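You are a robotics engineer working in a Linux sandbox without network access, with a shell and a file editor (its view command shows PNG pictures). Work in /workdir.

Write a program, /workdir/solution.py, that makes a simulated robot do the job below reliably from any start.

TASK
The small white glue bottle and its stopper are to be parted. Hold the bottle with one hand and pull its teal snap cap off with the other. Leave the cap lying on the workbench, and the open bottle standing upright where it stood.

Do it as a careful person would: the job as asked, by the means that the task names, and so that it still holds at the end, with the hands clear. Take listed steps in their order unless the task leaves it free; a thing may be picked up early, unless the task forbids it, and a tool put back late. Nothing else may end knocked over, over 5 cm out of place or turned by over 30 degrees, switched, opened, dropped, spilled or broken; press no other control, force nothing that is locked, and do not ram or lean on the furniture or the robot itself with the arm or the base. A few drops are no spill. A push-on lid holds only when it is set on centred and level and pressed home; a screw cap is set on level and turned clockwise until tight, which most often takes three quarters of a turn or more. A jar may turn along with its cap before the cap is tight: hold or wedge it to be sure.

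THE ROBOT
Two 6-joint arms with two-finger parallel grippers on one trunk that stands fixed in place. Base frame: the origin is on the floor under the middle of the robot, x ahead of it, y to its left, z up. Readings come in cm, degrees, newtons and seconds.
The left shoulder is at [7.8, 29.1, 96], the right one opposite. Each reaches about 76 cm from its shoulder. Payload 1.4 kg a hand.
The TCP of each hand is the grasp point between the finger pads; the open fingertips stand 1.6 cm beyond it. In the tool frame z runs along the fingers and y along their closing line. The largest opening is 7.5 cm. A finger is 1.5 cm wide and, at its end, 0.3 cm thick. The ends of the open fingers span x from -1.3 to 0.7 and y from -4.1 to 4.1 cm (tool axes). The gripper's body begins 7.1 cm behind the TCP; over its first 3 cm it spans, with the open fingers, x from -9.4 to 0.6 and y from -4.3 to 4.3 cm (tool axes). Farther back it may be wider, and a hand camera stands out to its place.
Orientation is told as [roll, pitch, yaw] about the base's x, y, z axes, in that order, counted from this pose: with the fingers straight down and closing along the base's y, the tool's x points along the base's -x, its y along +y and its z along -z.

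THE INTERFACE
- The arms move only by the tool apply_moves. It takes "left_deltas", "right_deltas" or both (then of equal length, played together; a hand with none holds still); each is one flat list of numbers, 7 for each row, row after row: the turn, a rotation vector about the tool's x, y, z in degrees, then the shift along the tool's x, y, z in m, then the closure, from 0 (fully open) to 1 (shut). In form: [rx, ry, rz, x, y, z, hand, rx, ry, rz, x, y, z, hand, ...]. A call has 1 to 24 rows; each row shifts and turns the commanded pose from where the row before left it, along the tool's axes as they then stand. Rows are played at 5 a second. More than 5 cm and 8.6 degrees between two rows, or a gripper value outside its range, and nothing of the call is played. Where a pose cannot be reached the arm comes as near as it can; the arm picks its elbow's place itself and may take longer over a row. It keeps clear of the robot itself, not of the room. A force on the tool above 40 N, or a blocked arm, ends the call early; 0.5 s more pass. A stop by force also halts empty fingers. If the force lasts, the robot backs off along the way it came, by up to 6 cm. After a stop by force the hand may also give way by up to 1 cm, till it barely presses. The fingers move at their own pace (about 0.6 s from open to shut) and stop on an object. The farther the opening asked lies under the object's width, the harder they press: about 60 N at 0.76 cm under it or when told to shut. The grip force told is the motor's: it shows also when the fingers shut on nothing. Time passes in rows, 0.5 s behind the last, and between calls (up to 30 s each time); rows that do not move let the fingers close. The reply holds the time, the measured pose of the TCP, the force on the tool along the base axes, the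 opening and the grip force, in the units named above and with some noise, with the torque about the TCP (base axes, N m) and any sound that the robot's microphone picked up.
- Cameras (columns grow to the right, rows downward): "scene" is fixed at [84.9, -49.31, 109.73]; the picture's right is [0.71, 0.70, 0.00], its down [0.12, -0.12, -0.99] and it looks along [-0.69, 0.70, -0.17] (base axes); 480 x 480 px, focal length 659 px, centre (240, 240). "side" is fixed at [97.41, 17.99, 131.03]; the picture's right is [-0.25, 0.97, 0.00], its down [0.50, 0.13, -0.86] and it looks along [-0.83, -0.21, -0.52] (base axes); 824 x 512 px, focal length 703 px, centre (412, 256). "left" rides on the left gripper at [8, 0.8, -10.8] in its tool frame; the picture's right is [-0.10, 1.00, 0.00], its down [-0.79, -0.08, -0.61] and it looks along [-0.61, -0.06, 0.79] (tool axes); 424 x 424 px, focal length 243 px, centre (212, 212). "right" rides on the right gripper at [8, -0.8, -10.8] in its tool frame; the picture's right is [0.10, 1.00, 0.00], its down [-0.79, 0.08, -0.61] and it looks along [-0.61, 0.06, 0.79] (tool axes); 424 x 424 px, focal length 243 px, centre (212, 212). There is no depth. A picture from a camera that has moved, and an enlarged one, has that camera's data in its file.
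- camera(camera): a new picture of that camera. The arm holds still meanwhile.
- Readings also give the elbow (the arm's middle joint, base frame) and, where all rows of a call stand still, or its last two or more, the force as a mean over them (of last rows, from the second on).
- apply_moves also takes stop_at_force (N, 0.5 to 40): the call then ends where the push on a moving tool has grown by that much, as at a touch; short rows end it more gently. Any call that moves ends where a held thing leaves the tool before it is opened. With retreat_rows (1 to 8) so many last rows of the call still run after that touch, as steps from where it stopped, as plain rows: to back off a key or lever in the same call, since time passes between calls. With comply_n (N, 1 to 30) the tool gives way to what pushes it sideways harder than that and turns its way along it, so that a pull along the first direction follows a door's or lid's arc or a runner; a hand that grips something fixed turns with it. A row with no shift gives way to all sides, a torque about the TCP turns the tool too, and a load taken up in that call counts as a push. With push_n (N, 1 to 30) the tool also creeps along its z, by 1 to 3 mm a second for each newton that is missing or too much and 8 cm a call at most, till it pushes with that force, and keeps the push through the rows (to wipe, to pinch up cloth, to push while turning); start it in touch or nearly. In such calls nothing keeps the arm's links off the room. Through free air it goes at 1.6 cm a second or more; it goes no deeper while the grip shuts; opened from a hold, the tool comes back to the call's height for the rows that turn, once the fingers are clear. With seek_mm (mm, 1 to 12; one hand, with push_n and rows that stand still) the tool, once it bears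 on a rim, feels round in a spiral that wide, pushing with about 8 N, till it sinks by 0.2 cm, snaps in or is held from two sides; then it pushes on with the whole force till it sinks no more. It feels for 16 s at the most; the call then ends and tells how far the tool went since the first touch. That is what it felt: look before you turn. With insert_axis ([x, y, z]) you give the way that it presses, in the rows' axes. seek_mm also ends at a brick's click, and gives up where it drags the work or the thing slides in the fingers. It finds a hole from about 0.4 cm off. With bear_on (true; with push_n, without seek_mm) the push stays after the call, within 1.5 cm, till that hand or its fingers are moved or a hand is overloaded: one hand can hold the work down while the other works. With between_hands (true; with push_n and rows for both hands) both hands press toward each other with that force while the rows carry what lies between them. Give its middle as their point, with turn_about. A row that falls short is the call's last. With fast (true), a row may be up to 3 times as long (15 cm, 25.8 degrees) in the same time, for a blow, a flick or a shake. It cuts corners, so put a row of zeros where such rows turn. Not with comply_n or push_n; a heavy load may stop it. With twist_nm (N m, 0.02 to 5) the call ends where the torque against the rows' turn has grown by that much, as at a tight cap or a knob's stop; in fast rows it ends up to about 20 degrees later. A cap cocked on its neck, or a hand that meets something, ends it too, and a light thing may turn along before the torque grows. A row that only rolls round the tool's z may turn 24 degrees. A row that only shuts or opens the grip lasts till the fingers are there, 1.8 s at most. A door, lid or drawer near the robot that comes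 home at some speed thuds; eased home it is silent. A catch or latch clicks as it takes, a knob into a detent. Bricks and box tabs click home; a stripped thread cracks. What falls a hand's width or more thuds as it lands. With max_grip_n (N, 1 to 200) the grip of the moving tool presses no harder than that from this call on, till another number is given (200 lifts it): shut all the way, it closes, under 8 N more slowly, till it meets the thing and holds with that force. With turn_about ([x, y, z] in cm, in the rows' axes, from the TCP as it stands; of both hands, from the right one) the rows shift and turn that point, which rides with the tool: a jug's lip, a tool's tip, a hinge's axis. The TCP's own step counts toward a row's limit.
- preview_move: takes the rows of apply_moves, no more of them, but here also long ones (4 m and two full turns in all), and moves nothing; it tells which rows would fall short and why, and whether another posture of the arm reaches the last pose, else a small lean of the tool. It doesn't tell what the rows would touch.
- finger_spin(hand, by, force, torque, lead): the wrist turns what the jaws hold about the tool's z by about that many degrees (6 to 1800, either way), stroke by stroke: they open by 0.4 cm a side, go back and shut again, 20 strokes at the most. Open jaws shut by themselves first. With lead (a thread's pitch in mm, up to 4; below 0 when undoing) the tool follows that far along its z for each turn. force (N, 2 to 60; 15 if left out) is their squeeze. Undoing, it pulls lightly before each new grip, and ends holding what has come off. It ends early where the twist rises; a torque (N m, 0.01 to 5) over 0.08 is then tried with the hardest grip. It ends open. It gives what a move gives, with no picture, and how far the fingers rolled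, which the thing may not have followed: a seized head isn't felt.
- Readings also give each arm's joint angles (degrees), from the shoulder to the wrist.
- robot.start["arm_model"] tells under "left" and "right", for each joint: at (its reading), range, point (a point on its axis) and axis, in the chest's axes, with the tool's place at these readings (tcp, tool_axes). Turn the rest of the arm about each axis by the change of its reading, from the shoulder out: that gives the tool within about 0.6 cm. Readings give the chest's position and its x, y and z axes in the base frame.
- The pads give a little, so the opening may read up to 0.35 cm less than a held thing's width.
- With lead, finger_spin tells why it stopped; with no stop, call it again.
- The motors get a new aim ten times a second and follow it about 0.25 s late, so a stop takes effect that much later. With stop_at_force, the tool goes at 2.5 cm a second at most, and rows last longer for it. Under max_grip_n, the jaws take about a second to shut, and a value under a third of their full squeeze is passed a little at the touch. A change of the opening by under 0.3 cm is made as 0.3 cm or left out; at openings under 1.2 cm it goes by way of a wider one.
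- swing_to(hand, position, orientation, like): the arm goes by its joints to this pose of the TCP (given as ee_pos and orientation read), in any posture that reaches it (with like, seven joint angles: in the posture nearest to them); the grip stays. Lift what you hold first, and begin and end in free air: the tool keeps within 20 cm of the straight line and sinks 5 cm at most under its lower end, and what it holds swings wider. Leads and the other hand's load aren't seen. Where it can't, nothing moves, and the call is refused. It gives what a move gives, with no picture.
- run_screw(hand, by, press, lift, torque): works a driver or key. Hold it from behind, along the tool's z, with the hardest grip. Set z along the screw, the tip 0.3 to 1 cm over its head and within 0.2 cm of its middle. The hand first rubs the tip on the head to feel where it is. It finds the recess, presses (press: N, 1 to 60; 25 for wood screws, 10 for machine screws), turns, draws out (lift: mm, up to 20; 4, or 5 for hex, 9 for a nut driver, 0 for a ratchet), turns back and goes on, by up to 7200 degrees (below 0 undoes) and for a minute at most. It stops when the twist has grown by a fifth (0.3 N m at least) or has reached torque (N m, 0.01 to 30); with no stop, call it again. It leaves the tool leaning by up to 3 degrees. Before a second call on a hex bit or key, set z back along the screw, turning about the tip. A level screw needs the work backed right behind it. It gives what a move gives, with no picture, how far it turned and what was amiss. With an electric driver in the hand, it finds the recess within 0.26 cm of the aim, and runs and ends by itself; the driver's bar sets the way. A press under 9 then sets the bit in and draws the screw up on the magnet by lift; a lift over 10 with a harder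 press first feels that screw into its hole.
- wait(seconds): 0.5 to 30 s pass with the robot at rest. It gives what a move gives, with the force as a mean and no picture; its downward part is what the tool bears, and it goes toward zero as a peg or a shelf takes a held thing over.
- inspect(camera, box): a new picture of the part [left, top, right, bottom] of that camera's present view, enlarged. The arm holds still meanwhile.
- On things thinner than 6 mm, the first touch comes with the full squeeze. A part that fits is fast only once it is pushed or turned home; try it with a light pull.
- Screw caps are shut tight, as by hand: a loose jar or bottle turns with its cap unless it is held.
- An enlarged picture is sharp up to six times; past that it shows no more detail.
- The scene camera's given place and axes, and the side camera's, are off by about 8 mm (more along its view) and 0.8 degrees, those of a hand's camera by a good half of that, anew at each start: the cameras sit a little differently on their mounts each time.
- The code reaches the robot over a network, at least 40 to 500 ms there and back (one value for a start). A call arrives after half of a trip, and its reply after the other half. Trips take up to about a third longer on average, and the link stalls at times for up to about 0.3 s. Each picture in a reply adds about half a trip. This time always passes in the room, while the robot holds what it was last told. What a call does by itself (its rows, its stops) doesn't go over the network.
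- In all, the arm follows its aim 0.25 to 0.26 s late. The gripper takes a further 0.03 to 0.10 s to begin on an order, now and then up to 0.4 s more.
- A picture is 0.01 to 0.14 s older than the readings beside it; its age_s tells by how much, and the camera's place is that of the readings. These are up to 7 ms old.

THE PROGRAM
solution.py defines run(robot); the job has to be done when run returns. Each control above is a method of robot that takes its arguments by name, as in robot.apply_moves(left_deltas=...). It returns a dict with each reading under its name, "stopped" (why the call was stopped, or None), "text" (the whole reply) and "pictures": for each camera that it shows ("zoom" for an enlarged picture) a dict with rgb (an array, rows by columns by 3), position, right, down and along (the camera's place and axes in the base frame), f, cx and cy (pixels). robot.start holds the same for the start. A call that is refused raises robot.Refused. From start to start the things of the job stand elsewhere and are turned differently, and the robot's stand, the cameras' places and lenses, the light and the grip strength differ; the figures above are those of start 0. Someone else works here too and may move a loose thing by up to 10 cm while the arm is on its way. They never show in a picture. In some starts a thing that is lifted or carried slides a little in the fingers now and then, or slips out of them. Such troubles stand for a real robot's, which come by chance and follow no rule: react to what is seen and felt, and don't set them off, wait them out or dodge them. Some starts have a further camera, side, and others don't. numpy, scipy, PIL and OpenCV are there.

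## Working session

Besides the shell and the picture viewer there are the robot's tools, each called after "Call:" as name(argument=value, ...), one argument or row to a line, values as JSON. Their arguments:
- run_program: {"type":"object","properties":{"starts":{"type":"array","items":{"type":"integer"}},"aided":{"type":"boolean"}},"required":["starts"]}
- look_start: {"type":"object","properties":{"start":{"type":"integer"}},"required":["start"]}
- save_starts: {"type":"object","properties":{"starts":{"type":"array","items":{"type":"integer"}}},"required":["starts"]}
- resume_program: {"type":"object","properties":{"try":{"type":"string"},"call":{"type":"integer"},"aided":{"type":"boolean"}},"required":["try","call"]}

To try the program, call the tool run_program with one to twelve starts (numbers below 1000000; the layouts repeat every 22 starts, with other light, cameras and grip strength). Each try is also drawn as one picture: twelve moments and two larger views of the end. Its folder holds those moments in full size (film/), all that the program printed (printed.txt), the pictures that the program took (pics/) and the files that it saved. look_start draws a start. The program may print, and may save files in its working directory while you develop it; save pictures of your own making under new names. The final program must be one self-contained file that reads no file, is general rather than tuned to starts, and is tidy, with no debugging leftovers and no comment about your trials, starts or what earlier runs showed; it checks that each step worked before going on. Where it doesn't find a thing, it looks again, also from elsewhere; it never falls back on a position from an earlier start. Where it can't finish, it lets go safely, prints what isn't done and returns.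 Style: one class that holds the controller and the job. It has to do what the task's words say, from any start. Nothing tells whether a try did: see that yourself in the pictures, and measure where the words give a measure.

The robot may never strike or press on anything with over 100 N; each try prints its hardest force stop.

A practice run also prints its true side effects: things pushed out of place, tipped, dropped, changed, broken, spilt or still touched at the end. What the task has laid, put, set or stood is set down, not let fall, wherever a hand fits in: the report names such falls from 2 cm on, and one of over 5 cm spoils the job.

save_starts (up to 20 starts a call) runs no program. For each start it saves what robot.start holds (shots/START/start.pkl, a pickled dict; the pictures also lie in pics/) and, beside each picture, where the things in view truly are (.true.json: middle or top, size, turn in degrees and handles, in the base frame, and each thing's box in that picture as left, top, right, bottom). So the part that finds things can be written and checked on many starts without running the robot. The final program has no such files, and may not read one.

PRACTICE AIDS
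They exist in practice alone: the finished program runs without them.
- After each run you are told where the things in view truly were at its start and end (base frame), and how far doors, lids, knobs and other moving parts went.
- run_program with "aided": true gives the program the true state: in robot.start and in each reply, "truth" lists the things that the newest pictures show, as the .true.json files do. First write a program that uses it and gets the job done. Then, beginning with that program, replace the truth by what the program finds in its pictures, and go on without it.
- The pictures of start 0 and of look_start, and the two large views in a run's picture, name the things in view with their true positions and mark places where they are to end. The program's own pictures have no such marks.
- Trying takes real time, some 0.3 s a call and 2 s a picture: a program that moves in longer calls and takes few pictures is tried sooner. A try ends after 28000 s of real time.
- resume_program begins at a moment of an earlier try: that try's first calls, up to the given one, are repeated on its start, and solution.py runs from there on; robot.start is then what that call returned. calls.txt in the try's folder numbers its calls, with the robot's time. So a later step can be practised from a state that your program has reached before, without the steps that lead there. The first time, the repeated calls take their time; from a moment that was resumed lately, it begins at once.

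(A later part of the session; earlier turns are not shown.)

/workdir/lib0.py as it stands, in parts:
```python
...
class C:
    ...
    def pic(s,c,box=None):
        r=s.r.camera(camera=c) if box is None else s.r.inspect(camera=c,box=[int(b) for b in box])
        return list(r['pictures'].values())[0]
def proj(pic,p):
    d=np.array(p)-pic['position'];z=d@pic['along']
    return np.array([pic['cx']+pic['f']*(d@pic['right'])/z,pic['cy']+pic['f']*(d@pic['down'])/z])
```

Call:
run_program(
  starts=[0,1,2,3,4,5,6,7,8,9,10,11],
  aided=true,
)

```text
start 0: the program ran to its end; ended at 32 s after 30 calls; force stops 0; side effects: none; picture: runs/006_start0/film.png
truly, at the start (base frame, cm): instant glue bottle middle [55.8, 0.0, 82.3], turned -90.0 degrees; glue cap middle [55.8, 0.0, 86.0], turned -90.0 degrees
truly, at the end (base frame, cm): instant glue bottle middle [55.8, 0.0, 82.3], turned -90.0 degrees; glue cap middle [55.8, 0.0, 86.0], turned -90.0 degrees; small powder cup middle [86.0, 12.8, 79.6], turned -90.0 degrees; pipe lamp body middle [84.6, 25.9, 83.6], turned -114.0 degrees
 left t=3.3 p [ 43.7   20.08 100.25] err [-0.3   0.08  0.25] [-0.47  0.6   0.02] F [-4.7, 0.9, -1.4] gap 7.51 0.2 q [15.3, 16.1, 0.0, 81.1, 61.9, 95.1, 14.4] None
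 right t=3.3 p [ 43.66 -19.8  100.01] err [-0.34  0.2   0.01] [0.28 0.4  0.01] F [-6.0, -0.5, -2.9] gap 7.51 0.0 q [15.9, 16.1, 0.0, 81.7, 61.4, 95.5, 14.9] None
 right t=7.8 p [42.15 -8.29 87.22] err [ 0.06 -0.03  0.22] [ 0.36 -0.37 -0.7 ] F [-0.4, -0.4, 2.3] gap 7.51 0.1 q [31.1, 10.3, 0.0, 136.5, -21.3, 90.5, 0.5] None
 right t=10.4 p [47.1  -5.41 85.18] err [-0.13 -0.25  0.18] [ 0.3  -0.28 -0.5 ] F [-3.3, -1.8, 1.3] gap 7.51 0.1 q [31.0, 23.8, 0.0, 123.6, -21.9, 90.2, 0.3] None
 right t=13.1 p [51.4  -2.69 84.33] err [-0.12 -0.11  0.33] [ 0.46 -0.54 -0.3 ] F [-4.0, -2.6, 0.6] gap 7.51 0.1 q [31.1, 33.6, 0.0, 110.1, -18.4, 90.2, 0.3] None
 right t=15.5 p [53.99 -1.05 84.42] err [-0.1  -0.02  0.42] [ 0.46 -0.54 -0.3 ] F [-4.1, -2.4, 0.1] gap 7.51 0.2 q [31.1, 38.6, 0.0, 100.8, -14.2, 90.2, 0.3] None
 right t=18.2 p [42.89 -7.56 86.73] err [-0.06  0.18 -0.27] [-0.21  0.58 -0.1 ] F [4.8, 2.0, -1.0] gap 7.51 0.0 q [31.4, 13.1, 0.0, 133.4, -20.0, 90.3, 0.3] None
 right t=20.6 p [43.06 -7.56 90.28] err [0.11 0.18 0.28] [ 0.25 -0.2  -0.17] F [0.6, 0.5, 1.5] gap 7.51 0.1 q [31.3, 21.6, 0.0, 153.6, -80.5, 90.4, 0.1] None
 right t=24.8 p [ 41.87 -24.95  99.93] err [-0.13  0.05 -0.07] [ 0.28 -0.2   0.31] F [-7.3, -0.7, -4.5] gap 7.51 0.0 q [8.4, 8.9, 0.0, 90.8, 58.3, 92.8, 7.6] None
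 left t=28.4 p [47.21 10.83 87.41] err [ 0.21 -0.06  0.41] [-0.12 -0.33  0.03] F [0.2, -1.7, 2.7] gap 7.51 0.1 q [14.6, 20.6, 0.0, 134.8, -39.1, 56.6, -15.4] None
 left t=31.0 p [50.78  6.3  87.55] err [0.01 0.08 0.55] [-0.15 -0.78 -0.53] F [-3.3, 1.8, 1.3] gap 7.51 0.0 q [19.6, 28.0, 0.0, 122.8, -36.2, 60.7, -13.2] None

start 1: the program ran to its end; ended at 29 s after 30 calls; force stops 0; side effects: none; picture: runs/006_start1/film.png
truly, at the start (base frame, cm): instant glue bottle middle [61.7, 5.0, 82.3], turned -90.0 degrees; glue cap middle [61.7, 5.0, 86.0], turned -90.0 degrees
truly, at the end (base frame, cm): instant glue bottle middle [61.7, 5.0, 82.3], turned -90.0 degrees; glue cap middle [61.7, 5.0, 86.0], turned -90.0 degrees; teaspoon middle [93.0, -11.5, 78.7], turned -8.0 degrees; small powder cup middle [92.0, 17.8, 79.6], turned -90.0 degrees
 left t=3.4 p [ 43.6   19.84 100.06] err [-0.4  -0.16  0.06] [0.  0.2 0. ] F [-2.1, 0.4, -1.6] gap 7.5 0.1 q [16.0, 15.8, 0.0, 81.9, 61.3, 95.9, 14.8] None
 right t=3.4 p [ 43.69 -19.89 100.03] err [-0.31  0.11  0.03] [-0.   0.3  0.2] F [0.2, 0.1, 1.1] gap 7.5 0.1 q [15.8, 16.0, 0.0, 81.8, 61.2, 95.7, 14.6] None
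 left t=7.0 p [47.23 11.71 87.4 ] err [0.13 0.16 0.4 ] [-0.35 -0.07  0.67] F [-0.4, -0.3, 1.6] gap 7.5 0.0 q [24.0, 15.5, 0.0, 128.8, -18.5, 90.3, 0.5] None
 left t=9.3 p [52.61  9.33 85.36] err [0.03 0.24 0.36] [-0.43 -0.25  0.67] F [-4.7, 2.0, 0.2] gap 7.5 0.0 q [24.0, 28.7, 0.0, 115.1, -18.2, 90.2, 0.5] None
 left t=11.6 p [57.24  7.22 84.53] err [0.1  0.17 0.53] [-0.47 -0.34  0.67] F [-4.3, 1.7, 0.3] gap 7.5 0.0 q [24.0, 38.6, 0.0, 100.5, -13.6, 90.2, 0.5] None
 left t=13.7 p [59.97  6.02 84.53] err [0.09 0.2  0.53] [-0.51 -0.43  0.67] F [-4.4, 1.6, 1.1] gap 7.5 0.0 q [24.0, 44.1, 0.0, 90.5, -9.1, 90.2, 0.5] None
 left t=16.4 p [48.08 11.33 86.75] err [ 0.06  0.19 -0.25] [0.17 0.69 0.61] F [5.6, -1.7, -1.6] gap 7.5 0.0 q [24.0, 18.2, 0.0, 126.1, -17.6, 90.2, 0.3] None
 left t=18.6 p [48.15 11.21 90.29] err [0.13 0.07 0.29] [-0.02  0.01  0.07] F [0.7, -0.1, 2.3] gap 7.5 0.1 q [24.0, 24.4, 0.0, 146.8, -76.3, 89.9, 0.0] None
 left t=22.3 p [ 41.89  25.   100.04] err [-0.11  0.    0.04] [-0.19 -0.3  -0.58] F [-3.4, 0.4, -3.1] gap 7.5 0.0 q [8.3, 8.9, 0.0, 90.6, 58.3, 92.8, 7.3] None
 right t=25.8 p [52.91 -6.29 87.1 ] err [-0.2  -0.24  0.1 ] [-0.1   0.52 -0.41] F [-1.2, -0.3, 2.7] gap 7.5 0.0 q [18.6, 31.8, 0.0, 116.3, -32.0, 59.5, -13.7] None
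 right t=28.1 p [56.87 -1.47 87.62] err [ 0.08 -0.15  0.62] [ 0.18 -0.92  0.18] F [-4.5, -2.5, 1.9] gap 7.5 0.1 q [22.6, 40.3, 0.0, 101.1, -27.3, 62.7, -12.2] None

start 2: the program ran to its end; ended at 24 s after 30 calls; force stops 0; side effects: none; picture: runs/006_start2/film.png
truly, at the start (base frame, cm): instant glue bottle middle [62.0, 8.8, 82.3], turned -90.0 degrees; glue cap middle [62.0, 8.8, 86.0], turned -90.0 degrees
truly, at the end (base frame, cm): instant glue bottle middle [62.0, 8.8, 82.3], turned -90.0 degrees; glue cap middle [62.0, 8.8, 86.0], turned -90.0 degrees; teaspoon middle [88.0, -16.5, 78.7], turned -8.0 degrees; small powder cup middle [92.3, 21.7, 79.6], turned -90.0 degrees
 left t=3.0 p [ 43.6   20.2  100.09] err [-0.4   0.2   0.09] [-0.37  0.4  -0.25] F [-3.8, 1.6, -2.3] gap 7.49 0.1 q [15.2, 15.7, 0.0, 82.1, 61.2, 95.1, 14.1] None
 right t=3.0 p [ 43.54 -20.13 100.18] err [-0.46 -0.13  0.18] [-0.09  0.4  -0.04] F [-3.9, -1.0, -1.9] gap 7.49 0.2 q [15.6, 15.7, 0.0, 81.8, 61.6, 95.8, 14.5] None
 left t=5.8 p [47.24 14.55 87.48] err [0.2  0.09 0.48] [-0.17 -0.47  0.64] F [-0.5, 0.4, 2.4] gap 7.49 0.0 q [20.7, 13.3, 0.0, 131.8, -19.7, 90.5, 0.4] None
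 left t=7.6 p [52.59 12.5  85.24] err [-0.06  0.16  0.24] [-0.21 -0.56  0.64] F [-3.5, 1.8, 1.4] gap 7.49 0.0 q [20.7, 26.9, 0.0, 118.7, -20.2, 90.5, 0.4] None
 left t=9.4 p [57.29 10.76 84.43] err [-0.03  0.19  0.43] [-0.28 -0.75  0.64] F [-4.5, 2.2, 1.1] gap 7.49 0.1 q [20.7, 36.4, 0.0, 104.8, -16.1, 90.4, 0.3] None
 left t=11.0 p [60.08  9.67 84.36] err [-0.05  0.16  0.36] [-0.28 -0.75  0.64] F [-4.8, 1.4, 0.8] gap 7.49 0.2 q [20.7, 41.8, 0.0, 95.2, -11.9, 90.4, 0.3] None
 left t=13.0 p [48.   14.29 86.52] err [ 0.03  0.18 -0.48] [0.21 0.56 0.54] F [5.3, -1.8, -1.8] gap 7.49 0.1 q [20.6, 16.4, 0.0, 129.5, -19.3, 90.3, 0.2] None
 left t=15.2 p [47.94 14.14 90.34] err [-0.03  0.03  0.34] [-0.29 -0.21 -0.06] F [0.7, 0.6, 2.0] gap 7.49 0.0 q [20.6, 23.1, 0.0, 150.0, -78.4, 89.8, 0.2] None
 left t=18.2 p [ 41.75  25.07 100.01] err [-0.25  0.07  0.01] [-0.28 -0.4  -0.61] F [-1.6, -0.3, -1.2] gap 7.49 0.0 q [8.2, 8.4, 0.0, 91.2, 58.1, 92.6, 7.2] None
 right t=21.6 p [53.71 -2.89 86.98] err [-0.2  -0.26 -0.02] [-0.11  0.36 -0.26] F [-3.6, -2.1, 0.2] gap 7.49 0.1 q [21.8, 35.7, 0.0, 109.9, -29.7, 59.9, -13.5] None
 right t=23.4 p [57.27  2.19 87.52] err [-0.11 -0.08  0.52] [ 0.24 -0.71  0.47] F [-6.2, -3.2, 1.0] gap 7.49 0.1 q [25.7, 44.3, 0.0, 93.8, -23.9, 62.9, -12.0] None

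start 3: the program ran to its end; ended at 33 s after 30 calls; force stops 0; side effects: none; picture: runs/006_start3/film.png
truly, at the start (base frame, cm): instant glue bottle middle [67.0, -13.0, 82.3], turned -90.0 degrees; glue cap middle [67.0, -13.0, 86.0], turned -90.0 degrees
truly, at the end (base frame, cm): instant glue bottle middle [67.0, -13.0, 82.3], turned -90.0 degrees; glue cap middle [67.0, -13.0, 86.0], turned -90.0 degrees; teaspoon middle [93.0, -11.5, 78.7], turned -8.0 degrees
 left t=3.9 p [ 43.86  20.01 100.32] err [-0.14  0.01  0.32] [ 0.09 -0.3   0.44] F [-3.4, 1.0, 0.3] gap 7.5 0.1 q [15.7, 16.0, 0.0, 81.3, 61.3, 96.2, 15.0] None
 right t=3.9 p [ 43.62 -20.12 100.01] err [-0.38 -0.12  0.01] [0.28 0.2  0.21] F [-4.3, -1.8, -2.2] gap 7.5 0.0 q [15.4, 15.5, 0.0, 82.4, 60.8, 95.3, 14.3] None
 right t=8.3 p [ 51.82 -17.09  87.68] err [0.23 0.21 0.68] [ 0.11 -0.39 -0.17] F [0.6, 0.8, 2.2] gap 7.5 0.0 q [15.9, 19.6, 0.0, 122.5, -16.4, 90.4, 0.3] None
 right t=11.1 p [ 57.47 -15.5   85.51] err [0.1  0.18 0.51] [ 0.24 -0.66 -0.19] F [-4.4, -0.8, 1.1] gap 7.5 0.1 q [15.8, 32.7, 0.0, 108.1, -15.5, 90.3, 0.3] None
 right t=13.8 p [ 62.12 -14.22  84.55] err [-0.06  0.12  0.55] [ 0.22 -0.56 -0.19] F [-5.9, -1.3, 0.0] gap 7.5 0.1 q [15.8, 42.6, 0.0, 93.2, -10.4, 90.3, 0.3] None
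 right t=16.4 p [ 65.04 -13.45  84.4 ] err [-0.03  0.09  0.4 ] [ 0.22 -0.56 -0.19] F [-6.1, -1.9, 0.8] gap 7.5 0.1 q [15.7, 48.7, 0.0, 82.2, -5.5, 90.2, 0.2] None
 right t=19.4 p [ 52.61 -16.96  86.47] err [ 0.06  0.07 -0.53] [-0.21  0.98 -0.19] F [5.5, 1.9, -0.8] gap 7.5 0.1 q [15.7, 22.9, 0.0, 120.0, -15.8, 90.2, 0.2] None
 right t=21.8 p [ 52.59 -16.89  90.42] err [0.04 0.14 0.42] [ 0.24 -0.25 -0.18] F [-0.6, 0.6, 2.6] gap 7.5 0.1 q [15.8, 26.9, 0.0, 141.3, -73.5, 90.3, 0.2] None
 right t=25.7 p [ 41.89 -24.92 100.2 ] err [-0.11  0.08  0.2 ] [ 0.19 -0.3   0.28] F [-5.9, -1.0, -3.8] gap 7.5 0.1 q [8.5, 8.9, 0.0, 90.2, 58.7, 92.9, 7.6] None
 left t=29.4 p [58.89 -1.21 87.13] err [-0.12  0.3   0.13] [-0.02  0.54  0.77] F [-4.6, 2.6, 1.4] gap 7.5 0.0 q [24.0, 46.6, 0.0, 89.4, -20.6, 62.0, -12.1] None
 left t=32.1 p [62.43 -6.29 87.61] err [-0.    0.14  0.61] [-0.43 -0.79 -0.1 ] F [-6.1, 3.5, 1.2] gap 7.5 0.1 q [27.2, 57.6, 0.0, 68.1, -12.1, 64.2, -11.3] None

start 4: the program ran to its end; ended at 23 s after 30 calls; force stops 0; side effects: none; picture: runs/006_start4/film.png
truly, at the start (base frame, cm): instant glue bottle middle [62.0, -8.6, 82.3], turned -90.0 degrees; glue cap middle [62.0, -8.6, 86.0], turned -90.0 degrees
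truly, at the end (base frame, cm): instant glue bottle middle [62.0, -8.6, 82.3], turned -90.0 degrees; glue cap middle [62.0, -8.6, 86.0], turned -90.0 degrees; teaspoon middle [88.0, -16.5, 78.7], turned -8.0 degrees; pipe lamp body middle [90.8, 17.4, 83.6], turned -114.0 degrees
 left t=2.9 p [ 43.62  19.97 100.17] err [-0.38 -0.03  0.17] [-0.09  0.2   0.26] F [-2.9, 1.1, -0.6] gap 7.5 0.1 q [15.8, 15.8, 0.0, 81.7, 61.4, 95.8, 15.0] None
 right t=2.9 p [ 43.66 -19.86 100.1 ] err [-0.34  0.14  0.1 ] [-0.   0.5  0.1] F [-4.1, -0.7, -3.1] gap 7.5 0.1 q [15.9, 16.2, 0.0, 81.3, 61.7, 95.7, 14.7] None
 right t=5.6 p [ 47.33 -14.42  87.64] err [ 0.28 -0.11  0.64] [ 0.32 -0.52 -0.55] F [0.4, 0.1, 2.4] gap 7.5 0.1 q [20.7, 13.3, 0.0, 131.5, -19.4, 90.2, 0.3] None
 right t=7.3 p [ 52.51 -12.41  85.32] err [-0.15 -0.24  0.32] [ 0.32 -0.52 -0.35] F [-2.7, -1.6, -0.3] gap 7.5 0.0 q [20.7, 26.6, 0.0, 118.8, -19.9, 90.1, 0.2] None
 right t=9.0 p [ 57.28 -10.59  84.42] err [-0.05 -0.21  0.42] [ 0.32 -0.52 -0.25] F [-4.7, -1.4, -0.1] gap 7.5 0.1 q [20.7, 36.5, 0.0, 104.6, -15.7, 90.0, 0.1] None
 right t=10.5 p [60.04 -9.47 84.54] err [-0.09 -0.16  0.54] [ 0.3  -0.63 -0.23] F [-5.2, -1.8, 1.4] gap 7.5 0.0 q [20.8, 41.7, 0.0, 94.9, -11.3, 90.0, 0.1] None
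 right t=12.5 p [ 47.85 -13.99  86.67] err [-0.14 -0.04 -0.33] [-0.14  0.7  -0.25] F [5.1, 1.9, -0.3] gap 7.5 0.1 q [21.0, 16.2, 0.0, 129.4, -18.9, 90.2, 0.3] None
 right t=14.6 p [ 48.16 -13.9   90.41] err [0.17 0.05 0.41] [-0.09 -0.25 -0.31] F [0.1, 0.0, 2.3] gap 7.5 0.1 q [21.1, 23.1, 0.0, 149.3, -77.6, 90.4, -0.1] None
 right t=17.7 p [ 41.66 -24.79 100.09] err [-0.34  0.21  0.09] [ 0.09 -0.3   0.54] F [-4.4, 0.4, -2.9] gap 7.5 0.0 q [8.8, 8.4, 0.0, 91.0, 58.4, 93.0, 7.6] None
 left t=21.1 p [53.78  3.06 87.08] err [-0.11  0.25  0.08] [0.31 0.6  0.64] F [-3.2, 2.5, 2.0] gap 7.5 0.1 q [21.8, 35.4, 0.0, 109.9, -29.1, 60.5, -13.3] None
 left t=23.0 p [57.36 -2.03 87.66] err [-0.    0.05  0.66] [-0.06 -0.8  -0.24] F [-4.4, 2.9, 1.6] gap 7.5 0.0 q [25.6, 44.0, 0.0, 93.8, -23.7, 63.3, -12.1] None

start 5: the program ran to its end; ended at 26 s after 30 calls; force stops 0; side effects: none; picture: runs/006_start5/film.png
truly, at the start (base frame, cm): instant glue bottle middle [67.0, -11.3, 82.3], turned -90.0 degrees; glue cap middle [67.0, -11.3, 86.0], turned -90.0 degrees
truly, at the end (base frame, cm): instant glue bottle middle [67.0, -11.3, 82.3], turned -90.0 degrees; glue cap middle [67.0, -11.3, 86.0], turned -90.0 degrees; teaspoon middle [93.0, -16.5, 78.7], turned -8.0 degrees; small powder cup middle [97.3, 1.5, 79.6], turned -90.0 degrees; pipe lamp body middle [95.8, 14.6, 83.6], turned -114.0 degrees
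 left t=2.9 p [ 43.82  20.21 100.16] err [-0.18  0.21  0.16] [-0.19  0.2  -0.07] F [-0.9, 2.2, -0.6] gap 7.49 0.2 q [15.3, 16.0, 0.0, 81.5, 61.4, 95.5, 14.2] None
 right t=2.9 p [ 43.73 -19.99 100.21] err [-0.27  0.01  0.21] [ 0.37  0.3  -0.15] F [-1.4, 0.3, 0.2] gap 7.49 0.0 q [15.5, 16.0, 0.0, 81.3, 61.6, 95.4, 14.7] None
 right t=6.2 p [ 51.7  -16.25  87.62] err [-0.   -0.26  0.62] [ 0.11 -0.17 -0.36] F [-0.5, 0.3, 1.9] gap 7.49 0.1 q [16.7, 19.9, 0.0, 122.0, -16.0, 90.0, 0.1] None
 right t=8.4 p [ 57.28 -14.6   85.3 ] err [-0.16 -0.37  0.3 ] [ 0.14 -0.27 -0.36] F [-4.5, -1.3, 0.5] gap 7.49 0.0 q [16.7, 33.2, 0.0, 107.6, -15.1, 90.0, 0.0] None
 right t=10.5 p [ 62.38 -13.08  84.53] err [ 0.16 -0.31  0.53] [ 0.17 -0.37 -0.26] F [-4.2, -0.9, 0.8] gap 7.49 0.0 q [16.7, 43.7, 0.0, 91.1, -9.2, 89.9, 0.0] None
 right t=12.3 p [ 65.11 -12.11  84.67] err [ 0.02 -0.22  0.67] [ 0.17 -0.37 -0.16] F [-6.3, -2.6, 0.5] gap 7.49 0.0 q [16.8, 49.4, 0.0, 80.1, -3.9, 89.9, 0.0] None
 right t=14.7 p [ 52.51 -15.77  86.65] err [-0.15 -0.07 -0.35] [-0.23  0.77 -0.14] F [5.1, 1.8, -2.1] gap 7.49 0.1 q [17.0, 23.0, 0.0, 119.4, -15.6, 90.1, 0.1] None
 right t=16.9 p [ 52.86 -15.72  90.55] err [ 0.2  -0.02  0.55] [ 0.12 -0.38 -0.34] F [0.0, 0.2, 2.1] gap 7.49 0.0 q [17.0, 27.4, 0.0, 139.9, -72.8, 90.3, 0.0] None
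 right t=20.2 p [ 41.76 -25.05  99.97] err [-0.24 -0.05 -0.03] [ 0.09 -0.3   0.34] F [-4.2, -0.6, -3.3] gap 7.49 0.1 q [8.3, 8.6, 0.0, 91.1, 58.2, 92.9, 7.4] None
 left t=23.7 p [58.74  0.37 87.21] err [-0.05  0.33  0.21] [0.19 0.42 0.74] F [-4.7, 2.1, 1.3] gap 7.49 0.0 q [22.7, 44.8, 0.0, 92.5, -21.6, 61.7, -12.5] None
 left t=26.0 p [62.32 -4.56 87.6 ] err [0.01 0.26 0.6 ] [-0.11 -0.71 -0.1 ] F [-6.0, 3.6, 1.2] gap 7.49 0.0 q [25.9, 55.3, 0.0, 72.5, -13.7, 64.0, -11.6] None

start 6: the program ran to its end; ended at 35 s after 30 calls; force stops 0; side effects: none; picture: runs/006_start6/film.png
truly, at the start (base frame, cm): instant glue bottle middle [60.3, 0.0, 82.3], turned -90.0 degrees; glue cap middle [60.3, 0.0, 86.0], turned -90.0 degrees
truly, at the end (base frame, cm): instant glue bottle middle [60.3, 0.0, 82.3], turned -90.0 degrees; glue cap middle [60.3, 0.0, 86.0], turned -90.0 degrees; small powder cup middle [90.6, 12.8, 79.6], turned -90.0 degrees; pipe lamp body middle [89.1, 25.9, 83.6], turned -114.0 degrees
 left t=4.2 p [ 43.93  19.9  100.43] err [-0.07 -0.1   0.43] [-0.46 -0.5   0.01] F [-0.3, -1.1, 1.9] gap 7.49 0.0 q [15.6, 15.8, 0.0, 81.3, 61.0, 95.5, 14.7] None
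 right t=4.2 p [ 43.59 -20.08  99.99] err [-0.41 -0.08 -0.01] [-0.09  0.2  -0.24] F [-3.8, -0.6, -1.8] gap 7.49 0.1 q [15.7, 15.6, 0.0, 82.3, 61.0, 95.9, 14.8] None
 right t=9.1 p [46.67 -7.82 87.52] err [ 0.37 -0.08  0.52] [ 0.24 -0.55 -0.6 ] F [0.3, 0.3, 1.1] gap 7.49 0.1 q [28.7, 17.4, 0.0, 126.2, -18.2, 90.4, 0.2] None
 right t=12.0 p [51.7  -5.07 85.23] err [ 0.15 -0.23  0.23] [ 0.38 -0.82 -0.5 ] F [-5.0, -3.0, 0.0] gap 7.49 0.1 q [28.7, 30.7, 0.0, 112.6, -18.2, 90.3, 0.1] None
 right t=14.8 p [56.   -2.54 84.5 ] err [ 0.08 -0.12  0.5 ] [ 0.43 -0.9  -0.3 ] F [-4.5, -3.4, 1.2] gap 7.49 0.1 q [28.8, 40.3, 0.0, 97.8, -13.1, 90.3, 0.1] None
 right t=17.5 p [58.69 -1.11 84.64] err [ 0.14 -0.14  0.64] [ 0.43 -0.9  -0.3 ] F [-5.0, -2.5, 0.6] gap 7.49 0.1 q [28.8, 45.8, 0.0, 87.2, -8.1, 90.2, 0.1] None
 right t=20.5 p [47.15 -7.38 86.55] err [-0.02 -0.13 -0.45] [-0.39  0.58 -0.3 ] F [5.1, 2.0, -1.4] gap 7.49 0.1 q [28.9, 20.2, 0.0, 124.0, -17.5, 90.3, 0.1] None
 right t=23.0 p [47.23 -7.25 90.34] err [0.06 0.   0.34] [ 0.03 -0.1  -0.22] F [0.1, 0.1, 3.0] gap 7.49 0.0 q [29.0, 25.4, 0.0, 144.5, -75.0, 90.2, 0.0] None
 right t=27.2 p [ 41.73 -24.78 100.  ] err [-0.27  0.22  0.  ] [ 0.28 -0.3   0.61] F [-3.9, 0.8, -3.6] gap 7.49 0.0 q [8.6, 8.5, 0.0, 91.1, 58.2, 92.7, 7.6] None
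 left t=30.9 p [51.15 10.51 87.51] err [ 0.05 -0.04  0.51] [-0.18 -0.4   0.18] F [-0.1, -0.5, 3.7] gap 7.49 0.1 q [14.2, 26.1, 0.0, 125.7, -36.2, 58.2, -14.4] None
 left t=33.8 p [55.1   6.04 87.56] err [0.06 0.01 0.56] [-0.18 -0.87 -0.29] F [-3.8, 1.4, 1.3] gap 7.49 0.1 q [18.7, 34.2, 0.0, 112.1, -32.1, 61.9, -12.6] None

start 7: the program ran to its end; ended at 25 s after 30 calls; force stops 0; side effects: none; picture: runs/006_start7/film.png
truly, at the start (base frame, cm): instant glue bottle middle [72.0, -9.6, 82.3], turned -90.0 degrees
truly, at the end (base frame, cm): instant glue bottle middle [72.0, -9.6, 82.3], turned -90.0 degrees; glue cap middle [72.0, -9.6, 86.0], turned -90.0 degrees; teaspoon middle [98.0, -11.5, 78.7], turned -8.0 degrees
 left t=3.1 p [ 43.73  20.06 100.05] err [-0.27  0.06  0.05] [0.  0.3 0. ] F [-4.3, 0.0, -2.4] gap 7.5 0.1 q [15.6, 16.1, 0.0, 81.6, 61.4, 95.7, 14.5] None
 right t=3.1 p [ 43.58 -19.92 100.07] err [-0.42  0.08  0.07] [ 0.19  0.3  -0.03] F [-1.5, 0.5, -0.3] gap 7.5 0.0 q [15.7, 15.8, 0.0, 81.9, 61.3, 95.6, 14.7] None
 right t=6.3 p [ 56.92 -14.35  87.67] err [ 0.21 -0.03  0.67] [ 0.2  -0.46 -0.39] F [-0.1, -0.2, 2.0] gap 7.5 0.1 q [17.1, 29.8, 0.0, 107.0, -11.3, 90.2, 0.2] None
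 right t=8.2 p [ 62.48 -12.69  85.62] err [ 0.03 -0.14  0.62] [ 0.29 -0.75 -0.39] F [-5.6, -1.1, 1.3] gap 7.5 0.1 q [17.1, 42.8, 0.0, 90.2, -7.8, 90.2, 0.2] None
 right t=10.1 p [ 67.17 -11.27  84.69] err [-0.05 -0.19  0.69] [ 0.29 -0.75 -0.39] F [-6.9, -2.6, 0.6] gap 7.5 0.1 q [17.0, 54.2, 0.0, 71.1, -0.2, 90.1, 0.2] None
 right t=11.8 p [ 70.12 -10.32  84.75] err [ 0.03 -0.13  0.75] [ 0.32 -0.84 -0.29] F [-9.1, -2.4, 0.3] gap 7.5 0.1 q [17.1, 62.6, 0.0, 54.9, 7.6, 90.1, 0.2] None
 right t=13.9 p [ 57.59 -14.24  86.56] err [-0.08 -0.21 -0.44] [-0.21  0.88 -0.4 ] F [6.8, 2.5, -2.2] gap 7.5 0.0 q [17.0, 32.6, 0.0, 104.2, -10.0, 90.1, 0.2] None
 right t=16.1 p [ 57.75 -14.01  90.54] err [0.08 0.02 0.54] [ 0.08 -0.18 -0.18] F [3.6, 1.0, -0.1] gap 7.5 0.0 q [17.2, 33.6, 0.0, 126.6, -65.4, 90.2, 0.0] None
 right t=19.3 p [ 41.81 -24.84  99.98] err [-0.19  0.16 -0.02] [ 0.09 -0.4   0.44] F [-6.6, -0.6, -4.3] gap 7.5 0.2 q [8.6, 8.6, 0.0, 91.0, 58.1, 93.0, 7.7] None
 left t=22.7 p [63.24  1.65 87.41] err [0.06 0.38 0.41] [0.08 0.21 0.69] F [-5.1, 2.7, 1.3] gap 7.5 0.1 q [20.1, 51.2, 0.0, 80.1, -16.0, 62.2, -12.3] None
 left t=24.6 p [67.16 -3.17 87.77] err [0.2  0.22 0.77] [-0.19 -0.72 -0.12] F [-7.2, 3.6, 0.2] gap 7.5 0.0 q [23.2, 64.5, 0.0, 54.2, -4.8, 64.3, -11.3] None

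start 8: the program ran to its end; ended at 31 s after 30 calls; force stops 0; side effects: none; picture: runs/006_start8/film.png
truly, at the start (base frame, cm): instant glue bottle middle [55.8, 5.0, 82.3], turned -90.0 degrees; glue cap middle [55.8, 5.0, 86.0], turned -90.0 degrees
truly, at the end (base frame, cm): instant glue bottle middle [55.8, 5.0, 82.3], turned -90.0 degrees; glue cap middle [55.8, 5.0, 86.0], turned -90.0 degrees; small powder cup middle [86.1, 17.8, 79.6], turned -90.0 degrees
 left t=3.6 p [ 43.7   19.85 100.06] err [-0.3  -0.15  0.06] [-0.37  0.4   0.15] F [-4.8, 0.9, -2.3] gap 7.5 0.0 q [15.7, 16.1, 0.0, 81.5, 61.4, 95.4, 14.9] None
 right t=3.6 p [ 43.68 -19.94 100.03] err [-0.32  0.06  0.03] [0.  0.3 0. ] F [-4.1, 0.2, -0.8] gap 7.5 0.0 q [15.7, 16.0, 0.0, 81.8, 61.3, 95.7, 14.7] None
 left t=7.7 p [41.78 12.25 87.35] err [0.28 0.07 0.35] [-0.18 -0.24  0.88] F [1.1, 0.6, 1.1] gap 7.5 0.0 q [26.6, 5.8, 0.0, 141.3, -21.4, 90.5, 0.5] None
 left t=10.2 p [46.51  9.8  85.06] err [-0.35  0.31  0.06] [0.26 0.65 0.68] F [-3.6, 0.9, 1.4] gap 7.5 0.1 q [26.6, 19.7, 0.0, 129.4, -22.5, 90.4, 0.4] None
 left t=12.8 p [51.24  7.48 84.23] err [-0.09  0.24  0.23] [-0.19 -0.24  0.68] F [-4.1, 1.7, 1.0] gap 7.5 0.1 q [26.6, 29.6, 0.0, 116.9, -20.9, 90.4, 0.4] None
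 left t=15.1 p [54.1   6.03 84.56] err [0.09 0.13 0.56] [-0.37 -0.49  0.59] F [-4.4, 1.4, 1.6] gap 7.5 0.0 q [26.6, 34.5, 0.0, 107.7, -16.8, 90.4, 0.4] None
 left t=17.8 p [42.81 11.68 87.05] err [ 0.42 -0.05  0.05] [-0.1  -0.06  0.48] F [4.0, -1.7, -1.7] gap 7.5 0.1 q [26.5, 8.6, 0.0, 138.8, -21.5, 90.2, 0.3] None
 left t=20.1 p [42.55 11.73 90.21] err [0.16 0.   0.21] [-0.19 -0.35  0.26] F [1.0, -0.3, 2.6] gap 7.5 0.0 q [26.6, 19.3, 0.0, 159.5, -84.1, 90.2, 0.0] None
 left t=24.1 p [ 41.71  24.91 100.01] err [-0.29 -0.09  0.01] [-0.19 -0.4  -0.38] F [-6.0, -0.3, -3.7] gap 7.5 0.1 q [8.6, 8.4, 0.0, 91.3, 58.0, 93.0, 7.7] None
 right t=27.6 p [48.01 -6.59 87.44] err [ 0.22 -0.11  0.44] [ 0.2  -0.23 -0.49] F [0.1, 0.7, 1.0] gap 7.5 0.0 q [19.6, 24.5, 0.0, 128.4, -37.0, 57.8, -14.6] None
 right t=30.1 p [51.11 -1.78 87.46] err [-0.11 -0.22  0.46] [ 0.18 -0.62  0.28] F [-2.9, -3.1, 1.4] gap 7.5 0.1 q [24.4, 32.1, 0.0, 116.0, -33.5, 61.5, -12.7] None

start 9: the program ran to its end; ended at 24 s after 30 calls; force stops 0; side effects: none; picture: runs/006_start9/film.png
truly, at the start (base frame, cm): instant glue bottle middle [67.0, 0.2, 82.3], turned -90.0 degrees; glue cap middle [67.0, 0.2, 86.0], turned -90.0 degrees
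truly, at the end (base frame, cm): instant glue bottle middle [67.0, 0.2, 82.3], turned -90.0 degrees; glue cap middle [67.0, 0.2, 86.0], turned -90.0 degrees; teaspoon middle [93.0, -11.5, 78.7], turned -8.0 degrees; small powder cup middle [97.3, 13.0, 79.6], turned -90.0 degrees
 left t=2.6 p [43.68 19.77 99.99] err [-0.32 -0.23 -0.01] [-0.37  0.7   0.05] F [-4.5, 0.3, -2.1] gap 7.49 0.1 q [15.8, 16.4, 0.0, 81.3, 61.7, 95.4, 15.0] None
 right t=2.6 p [ 43.79 -19.92 100.26] err [-0.21  0.08  0.26] [0.46 0.   0.19] F [-1.7, 0.4, 0.9] gap 7.49 0.0 q [15.6, 15.9, 0.0, 81.4, 61.3, 95.3, 14.5] None
 left t=5.8 p [52.62  7.29 87.68] err [-0.    0.07  0.68] [-0.32 -0.4   0.37] F [0.1, 0.5, 1.6] gap 7.49 0.0 q [26.0, 27.2, 0.0, 111.0, -12.6, 90.2, 0.3] None
 left t=7.7 p [58.12  4.57 85.53] err [ 0.11 -0.02  0.53] [-0.37 -0.49  0.27] F [-4.5, 2.8, 0.5] gap 7.49 0.1 q [26.0, 40.9, 0.0, 93.7, -9.2, 90.1, 0.2] None
 left t=9.4 p [62.76  2.41 84.62] err [0.25 0.02 0.62] [-0.37 -0.49  0.27] F [-4.9, 3.7, 1.1] gap 7.49 0.1 q [25.9, 52.4, 0.0, 74.7, -1.7, 90.1, 0.2] None
 left t=11.1 p [65.47  1.1  84.65] err [0.27 0.02 0.65] [-0.41 -0.58  0.27] F [-6.6, 3.1, 1.2] gap 7.49 0.1 q [25.9, 60.0, 0.0, 60.0, 5.3, 90.0, 0.2] None
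 left t=13.1 p [53.47  7.03 86.78] err [-0.05  0.25 -0.22] [0.29 0.86 0.28] F [6.5, -3.5, -2.1] gap 7.49 0.0 q [25.8, 30.1, 0.0, 107.7, -10.9, 90.0, 0.1] None
 left t=15.2 p [53.54  6.83 90.46] err [0.02 0.05 0.46] [-0.12 -0.17  0.04] F [-0.4, -1.0, 2.1] gap 7.49 0.1 q [26.0, 32.3, 0.0, 129.9, -67.4, 90.1, 0.0] None
 left t=18.4 p [ 41.93  25.02 100.02] err [-0.07  0.02  0.02] [-0.28 -0.1  -0.31] F [-6.0, -0.3, -2.0] gap 7.49 0.0 q [8.3, 9.2, 0.0, 90.3, 58.5, 92.8, 7.5] None
 right t=21.6 p [ 56.91 -10.03  87.14] err [-0.42 -0.1   0.14] [-0.08  0.5   0.  ] F [-4.0, -0.1, 1.6] gap 7.49 0.0 q [13.6, 35.2, 0.0, 110.2, -29.3, 59.9, -13.5] None
 right t=23.4 p [61.31 -5.71 87.51] err [-0.17 -0.12  0.51] [ 0.14 -0.73  0.35] F [-6.4, -1.8, 1.1] gap 7.49 0.0 q [17.3, 44.0, 0.0, 94.1, -23.9, 62.9, -12.0] None

start 10: the program ran to its end; ended at 25 s after 30 calls; force stops 0; side effects: none; picture: runs/006_start10/film.png
truly, at the start (base frame, cm): instant glue bottle middle [67.0, -5.3, 82.3], turned -90.0 degrees
truly, at the end (base frame, cm): instant glue bottle middle [67.0, -5.3, 82.3], turned -90.0 degrees; glue cap middle [67.0, -5.3, 86.0], turned -90.0 degrees; teaspoon middle [93.0, -16.5, 78.7], turned -8.0 degrees; pipe lamp body middle [95.8, 20.7, 83.6], turned -114.0 degrees
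 left t=3.1 p [43.65 20.17 99.9 ] err [-0.35  0.17 -0.1 ] [-0.   0.6  0.2] F [-4.3, 0.1, -2.9] gap 7.49 0.1 q [15.4, 16.0, 0.0, 82.0, 61.3, 95.7, 14.6] None
 right t=3.1 p [ 43.75 -19.83 100.11] err [-0.25  0.17  0.11] [ 0.   0.1 -0.1] F [-4.5, -0.6, -1.9] gap 7.49 0.0 q [15.9, 16.1, 0.0, 81.5, 61.4, 95.9, 14.9] None
 right t=6.2 p [ 52.43 -11.39  87.69] err [ 0.26 -0.08  0.69] [ 0.37 -0.61 -0.48] F [-0.4, -1.8, 2.3] gap 7.49 0.1 q [21.9, 23.8, 0.0, 116.4, -14.9, 90.2, 0.3] None
 right t=8.0 p [57.93 -9.25 85.49] err [ 0.2  -0.2   0.49] [ 0.29 -0.42 -0.48] F [-5.3, -2.7, 0.9] gap 7.49 0.1 q [21.8, 37.1, 0.0, 100.4, -12.1, 90.1, 0.2] None
 right t=9.8 p [62.52 -7.43 84.56] err [ 0.15 -0.25  0.56] [ 0.37 -0.61 -0.38] F [-5.5, -2.7, 0.5] gap 7.49 0.1 q [21.8, 47.6, 0.0, 83.9, -6.2, 90.1, 0.2] None
 right t=11.5 p [65.38 -6.26 84.59] err [ 0.23 -0.21  0.59] [ 0.4  -0.7  -0.38] F [-6.2, -3.7, 1.3] gap 7.49 0.0 q [21.8, 54.3, 0.0, 71.3, -0.3, 90.1, 0.2] None
 right t=13.5 p [ 53.09 -11.05  86.42] err [-0.01 -0.12 -0.58] [-0.22  0.88 -0.38] F [6.4, 2.6, -1.6] gap 7.49 0.1 q [21.9, 27.0, 0.0, 113.6, -13.7, 90.1, 0.2] None
 right t=15.7 p [ 53.09 -10.83  90.62] err [-0.01  0.1   0.62] [ 0.2  -0.46  0.06] F [0.9, 0.2, 0.6] gap 7.49 0.0 q [22.1, 29.6, 0.0, 135.2, -70.4, 90.0, 0.0] None
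 right t=19.1 p [ 41.92 -24.81 100.03] err [-0.08  0.19  0.03] [ 0.28 -0.4   0.71] F [-3.7, -0.1, -2.6] gap 7.49 0.1 q [8.6, 8.9, 0.0, 90.6, 58.3, 92.7, 7.4] None
 left t=22.5 p [57.73  5.58 87.06] err [-0.28  0.15  0.06] [0.33 0.53 0.59] F [-3.8, 1.3, 0.9] gap 7.49 0.1 q [18.1, 39.3, 0.0, 102.9, -26.3, 61.2, -13.0] None
 left t=24.4 p [61.8   0.91 87.58] err [-0.06  0.08  0.58] [-0.33 -0.7  -0.31] F [-5.8, 2.7, 1.2] gap 7.49 0.1 q [21.5, 48.7, 0.0, 85.3, -20.0, 63.4, -11.6] None

start 11: the program ran to its end; ended at 29 s after 30 calls; force stops 0; side effects: none; picture: runs/006_start11/film.png
truly, at the start (base frame, cm): instant glue bottle middle [62.0, -12.5, 82.3], turned -90.0 degrees; glue cap middle [62.0, -12.5, 86.0], turned -90.0 degrees
truly, at the end (base frame, cm): instant glue bottle middle [62.0, -12.5, 82.3], turned -90.0 degrees; glue cap middle [62.0, -12.5, 86.0], turned -90.0 degrees; teaspoon middle [88.0, -16.5, 78.7], turned -8.0 degrees; pipe lamp body middle [90.8, 13.4, 83.6], turned -114.0 degrees
 left t=3.2 p [ 43.43  20.27 100.31] err [-0.57  0.27  0.31] [-0.28  0.3  -0.01] F [-4.4, 1.1, -2.1] gap 7.5 0.1 q [15.3, 15.2, 0.0, 82.1, 61.6, 95.4, 14.3] None
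 right t=3.2 p [ 43.73 -20.2  100.15] err [-0.27 -0.2   0.15] [0.09 0.5  0.24] F [-3.7, -1.7, -1.8] gap 7.5 0.0 q [15.3, 16.1, 0.0, 81.3, 61.7, 95.4, 14.1] None
 right t=7.0 p [ 47.08 -17.34  87.46] err [ 0.35 -0.07  0.46] [ 0.28 -0.33 -0.61] F [0.5, 0.0, 2.4] gap 7.5 0.2 q [17.2, 11.4, 0.0, 134.2, -20.1, 90.3, 0.4] None
 right t=9.4 p [ 52.4  -15.68  85.04] err [-0.06 -0.2   0.04] [ 0.14  0.15 -0.51] F [-3.6, -2.1, 1.7] gap 7.5 0.1 q [17.2, 25.2, 0.0, 121.4, -20.5, 90.2, 0.4] None
 right t=11.7 p [ 57.23 -14.12  84.35] err [ 0.   -0.13  0.35] [ 0.34 -0.52 -0.41] F [-3.9, -2.1, 0.5] gap 7.5 0.1 q [17.2, 34.6, 0.0, 108.2, -17.4, 90.1, 0.3] None
 right t=13.9 p [ 60.   -13.21  84.54] err [-0.09 -0.11  0.54] [ 0.37 -0.62 -0.31] F [-3.9, -2.7, 1.4] gap 7.5 0.0 q [17.3, 39.4, 0.0, 99.2, -13.3, 90.1, 0.3] None
 right t=16.5 p [ 47.81 -17.11  86.79] err [ 0.13 -0.14 -0.21] [-0.01  0.83 -0.33] F [5.8, 2.9, -2.0] gap 7.5 0.0 q [17.1, 14.1, 0.0, 131.7, -19.0, 89.9, 0.2] None
 right t=18.8 p [ 47.75 -16.92  90.27] err [0.07 0.05 0.27] [-0.1  -0.14  0.15] F [-0.4, 0.6, 1.5] gap 7.5 0.0 q [17.4, 21.8, 0.0, 152.5, -79.4, 90.0, -0.1] None
 right t=22.4 p [ 41.83 -24.82 100.21] err [-0.17  0.18  0.21] [ 0.19 -0.4   0.68] F [-5.6, 0.1, -3.7] gap 7.5 0.1 q [8.6, 8.8, 0.0, 90.4, 58.6, 92.8, 7.4] None
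 left t=26.1 p [54.43 -0.3  87.26] err [0.01 0.43 0.26] [0.02 0.33 0.75] F [-4.3, 2.4, 1.5] gap 7.5 0.1 q [24.7, 39.0, 0.0, 103.3, -26.7, 60.8, -12.9] None
 left t=28.5 p [57.82 -5.76 87.68] err [0.15 0.02 0.68] [-0.43 -0.62  0.04] F [-6.7, 3.0, 0.6] gap 7.5 0.0 q [28.6, 48.6, 0.0, 85.2, -19.8, 63.6, -11.5] None
```

```bash
cd /workdir && cat > ds.py <<'E'
import pickle,glob,cv2,numpy as np
from lib0 import *
def load(s,run='006'): return pickle.load(open(f'runs/{run}_start{s}/data.pkl','rb'))
def grid(ims,n,out):
    ims=list(ims)
    while len(ims)%n: ims.append(np.zeros_like(ims[0]))
    cv2.imwrite(out,np.vstack([np.hstack(ims[i:i+n]) for i in range(0,len(ims),n)]))
def tile(pic,sz,lab='',rot=True,im=None):
    im=pic['rgb'][...,::-1].copy() if im is None else im
    if rot and pic['down'][2]>0: im=im[::-1,::-1].copy()
    im=cv2.resize(im,(sz,sz),interpolation=cv2.INTER_AREA if sz<im.shape[0] else cv2.INTER_CUBIC);cv2.putText(im,lab,(3,14),0,.5,(0,255,255),1);return im
E
python3 - <<'E'
from ds import *
ims=[]
for s in(0,3,7,10,11):
  for d in load(s):
    if d['tag'] in('A0z','A2z','A4z','B1z') or (d['tag']=='sz' and d['cam']=='scene') or(d['tag']=='cal' and d['cam']=='left'):
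        im=d['pic']['rgb'][...,::-1].copy()
        for z in(0,6.6,9.4): cv2.circle(im,tuple(map(int,proj(d['pic'],d['b']+[0,0,z]))),4,(0,0,255),-1)
        ims.append(tile(d['pic'],270,f"{s} {d['tag']}",im=im))
grid(ims,6,'pics/a.png')
E
```

```text
(no output)
```

View /workdir/pics/a.png

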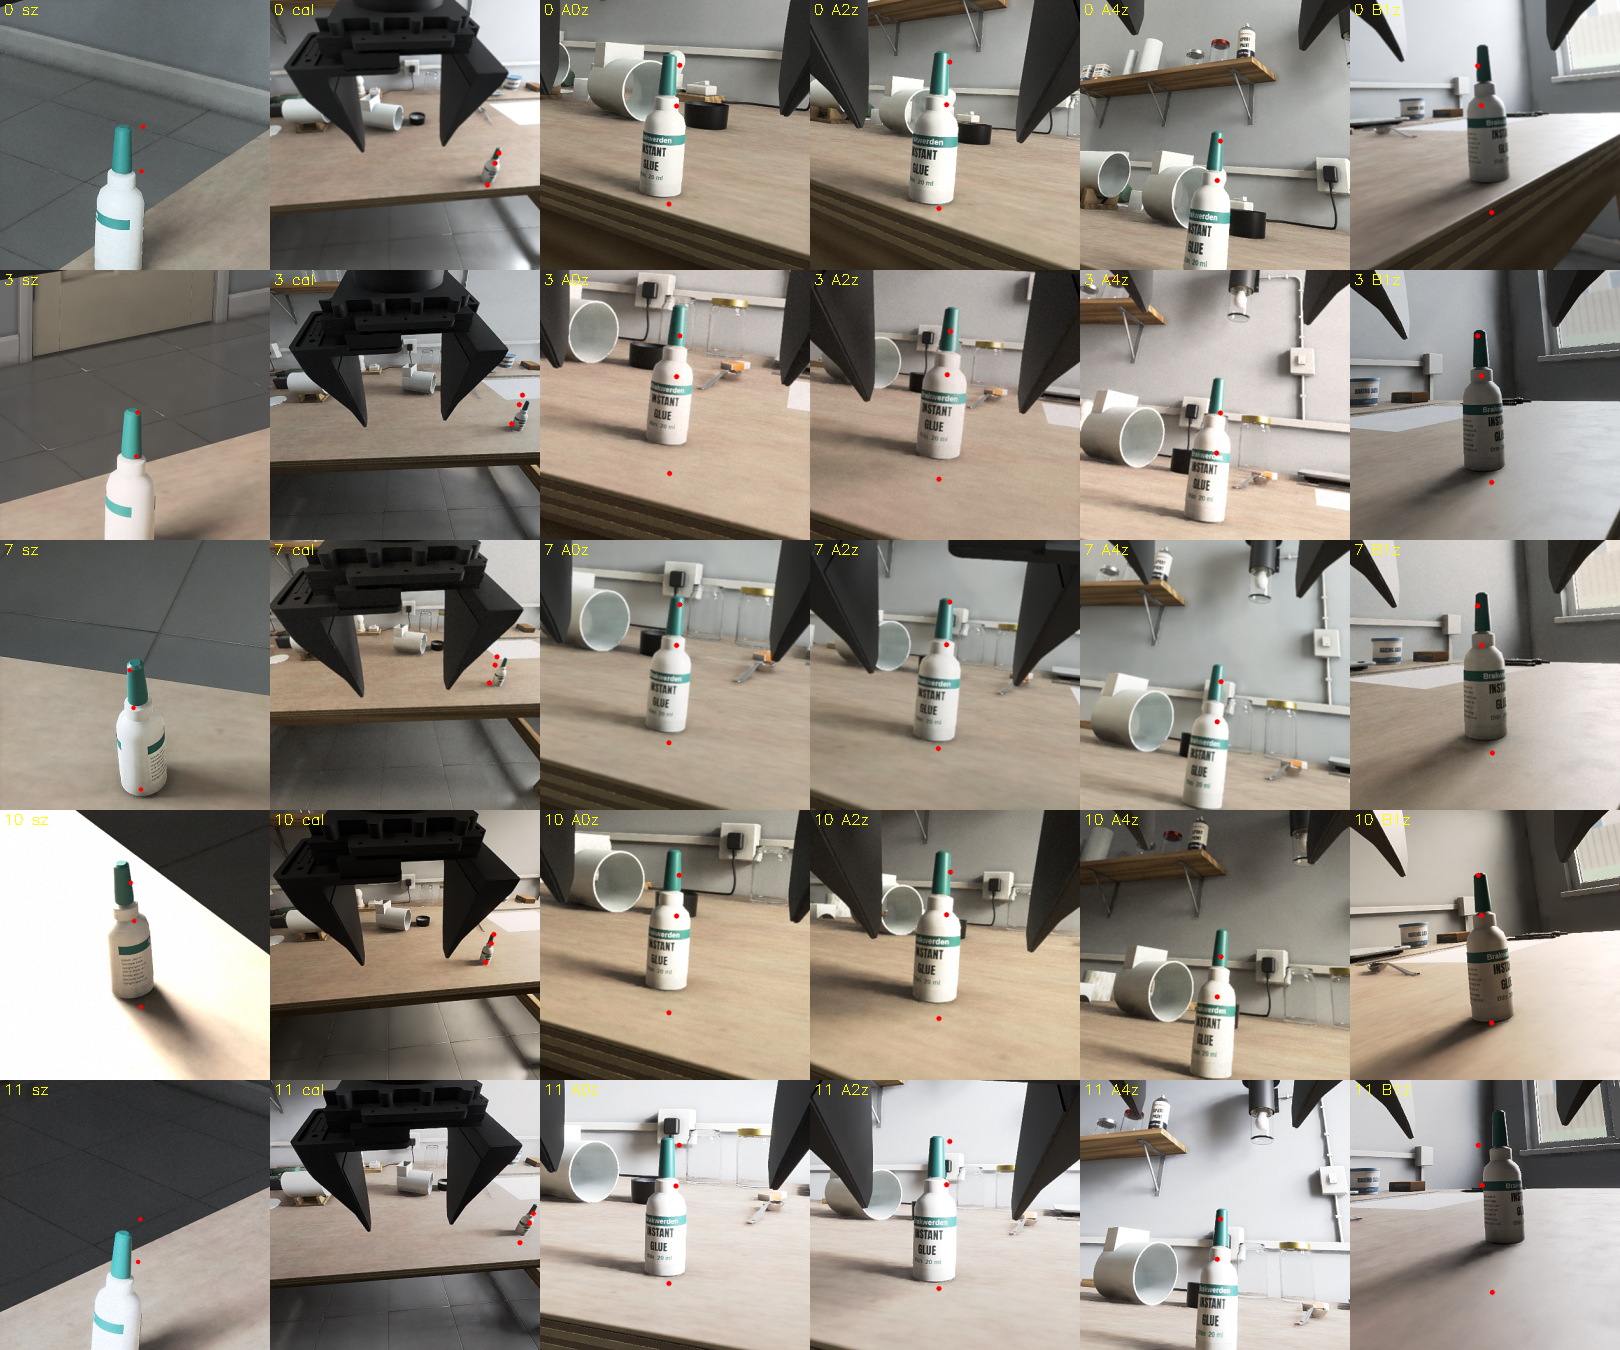

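```bash
cd /workdir && python3 - <<'E'
from ds import *
ims=[]
for s,t in((0,'A3z'),(4,'B1z'),(11,'A3z')):
  for d in load(s):
    if d['tag']==t:
        ims.append(cv2.resize(d['pic']['rgb'][::-1,::-1,::-1][20:380,122:302].copy(),None,fx=3,fy=3,interpolation=cv2.INTER_CUBIC));print(d['pic']['f'],d['pic']['position']-d['b'],d['truth'][:2])
grid(ims,3,'pics/a.png')
E
```

```text
385.9 [-12.91  -8.6    6.16] [{'name': 'instant glue bottle', 'centre': [55.8, 0.0, 82.3], 'size': [2.8, 2.8, 8.6], 'yaw': -90.0, 'tilt': 0, 'foot_top_z': [78.0, 86.6]}, {'name': 'glue cap', 'centre': [55.8, 0.0, 86.0], 'size': [1.4, 1.4, 2.8], 'yaw': -90.0, 'tilt': 0, 'foot_top_z': [84.6, 87.4]}]
455.9 [-11.34  17.65   6.25] [{'name': 'instant glue bottle', 'centre': [62.0, -8.6, 82.3], 'size': [2.8, 2.8, 8.6], 'yaw': -90.0, 'tilt': 0, 'foot_top_z': [78.0, 86.6]}, {'name': 'glue cap', 'centre': [62.0, -8.6, 86.0], 'size': [1.4, 1.4, 2.8], 'yaw': -90.0, 'tilt': 0, 'foot_top_z': [84.6, 87.4]}]
385.9 [-14.59  -5.35   6.26] [{'name': 'instant glue bottle', 'centre': [62.0, -12.5, 82.3], 'size': [2.8, 2.8, 8.6], 'yaw': -90.0, 'tilt': 0, 'foot_top_z': [78.0, 86.6]}, {'name': 'glue cap', 'centre': [62.0, -12.5, 86.0], 'size': [1.4, 1.4, 2.8], 'yaw': -90.0, 'tilt': 0, 'foot_top_z': [84.6, 87.4]}]
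```

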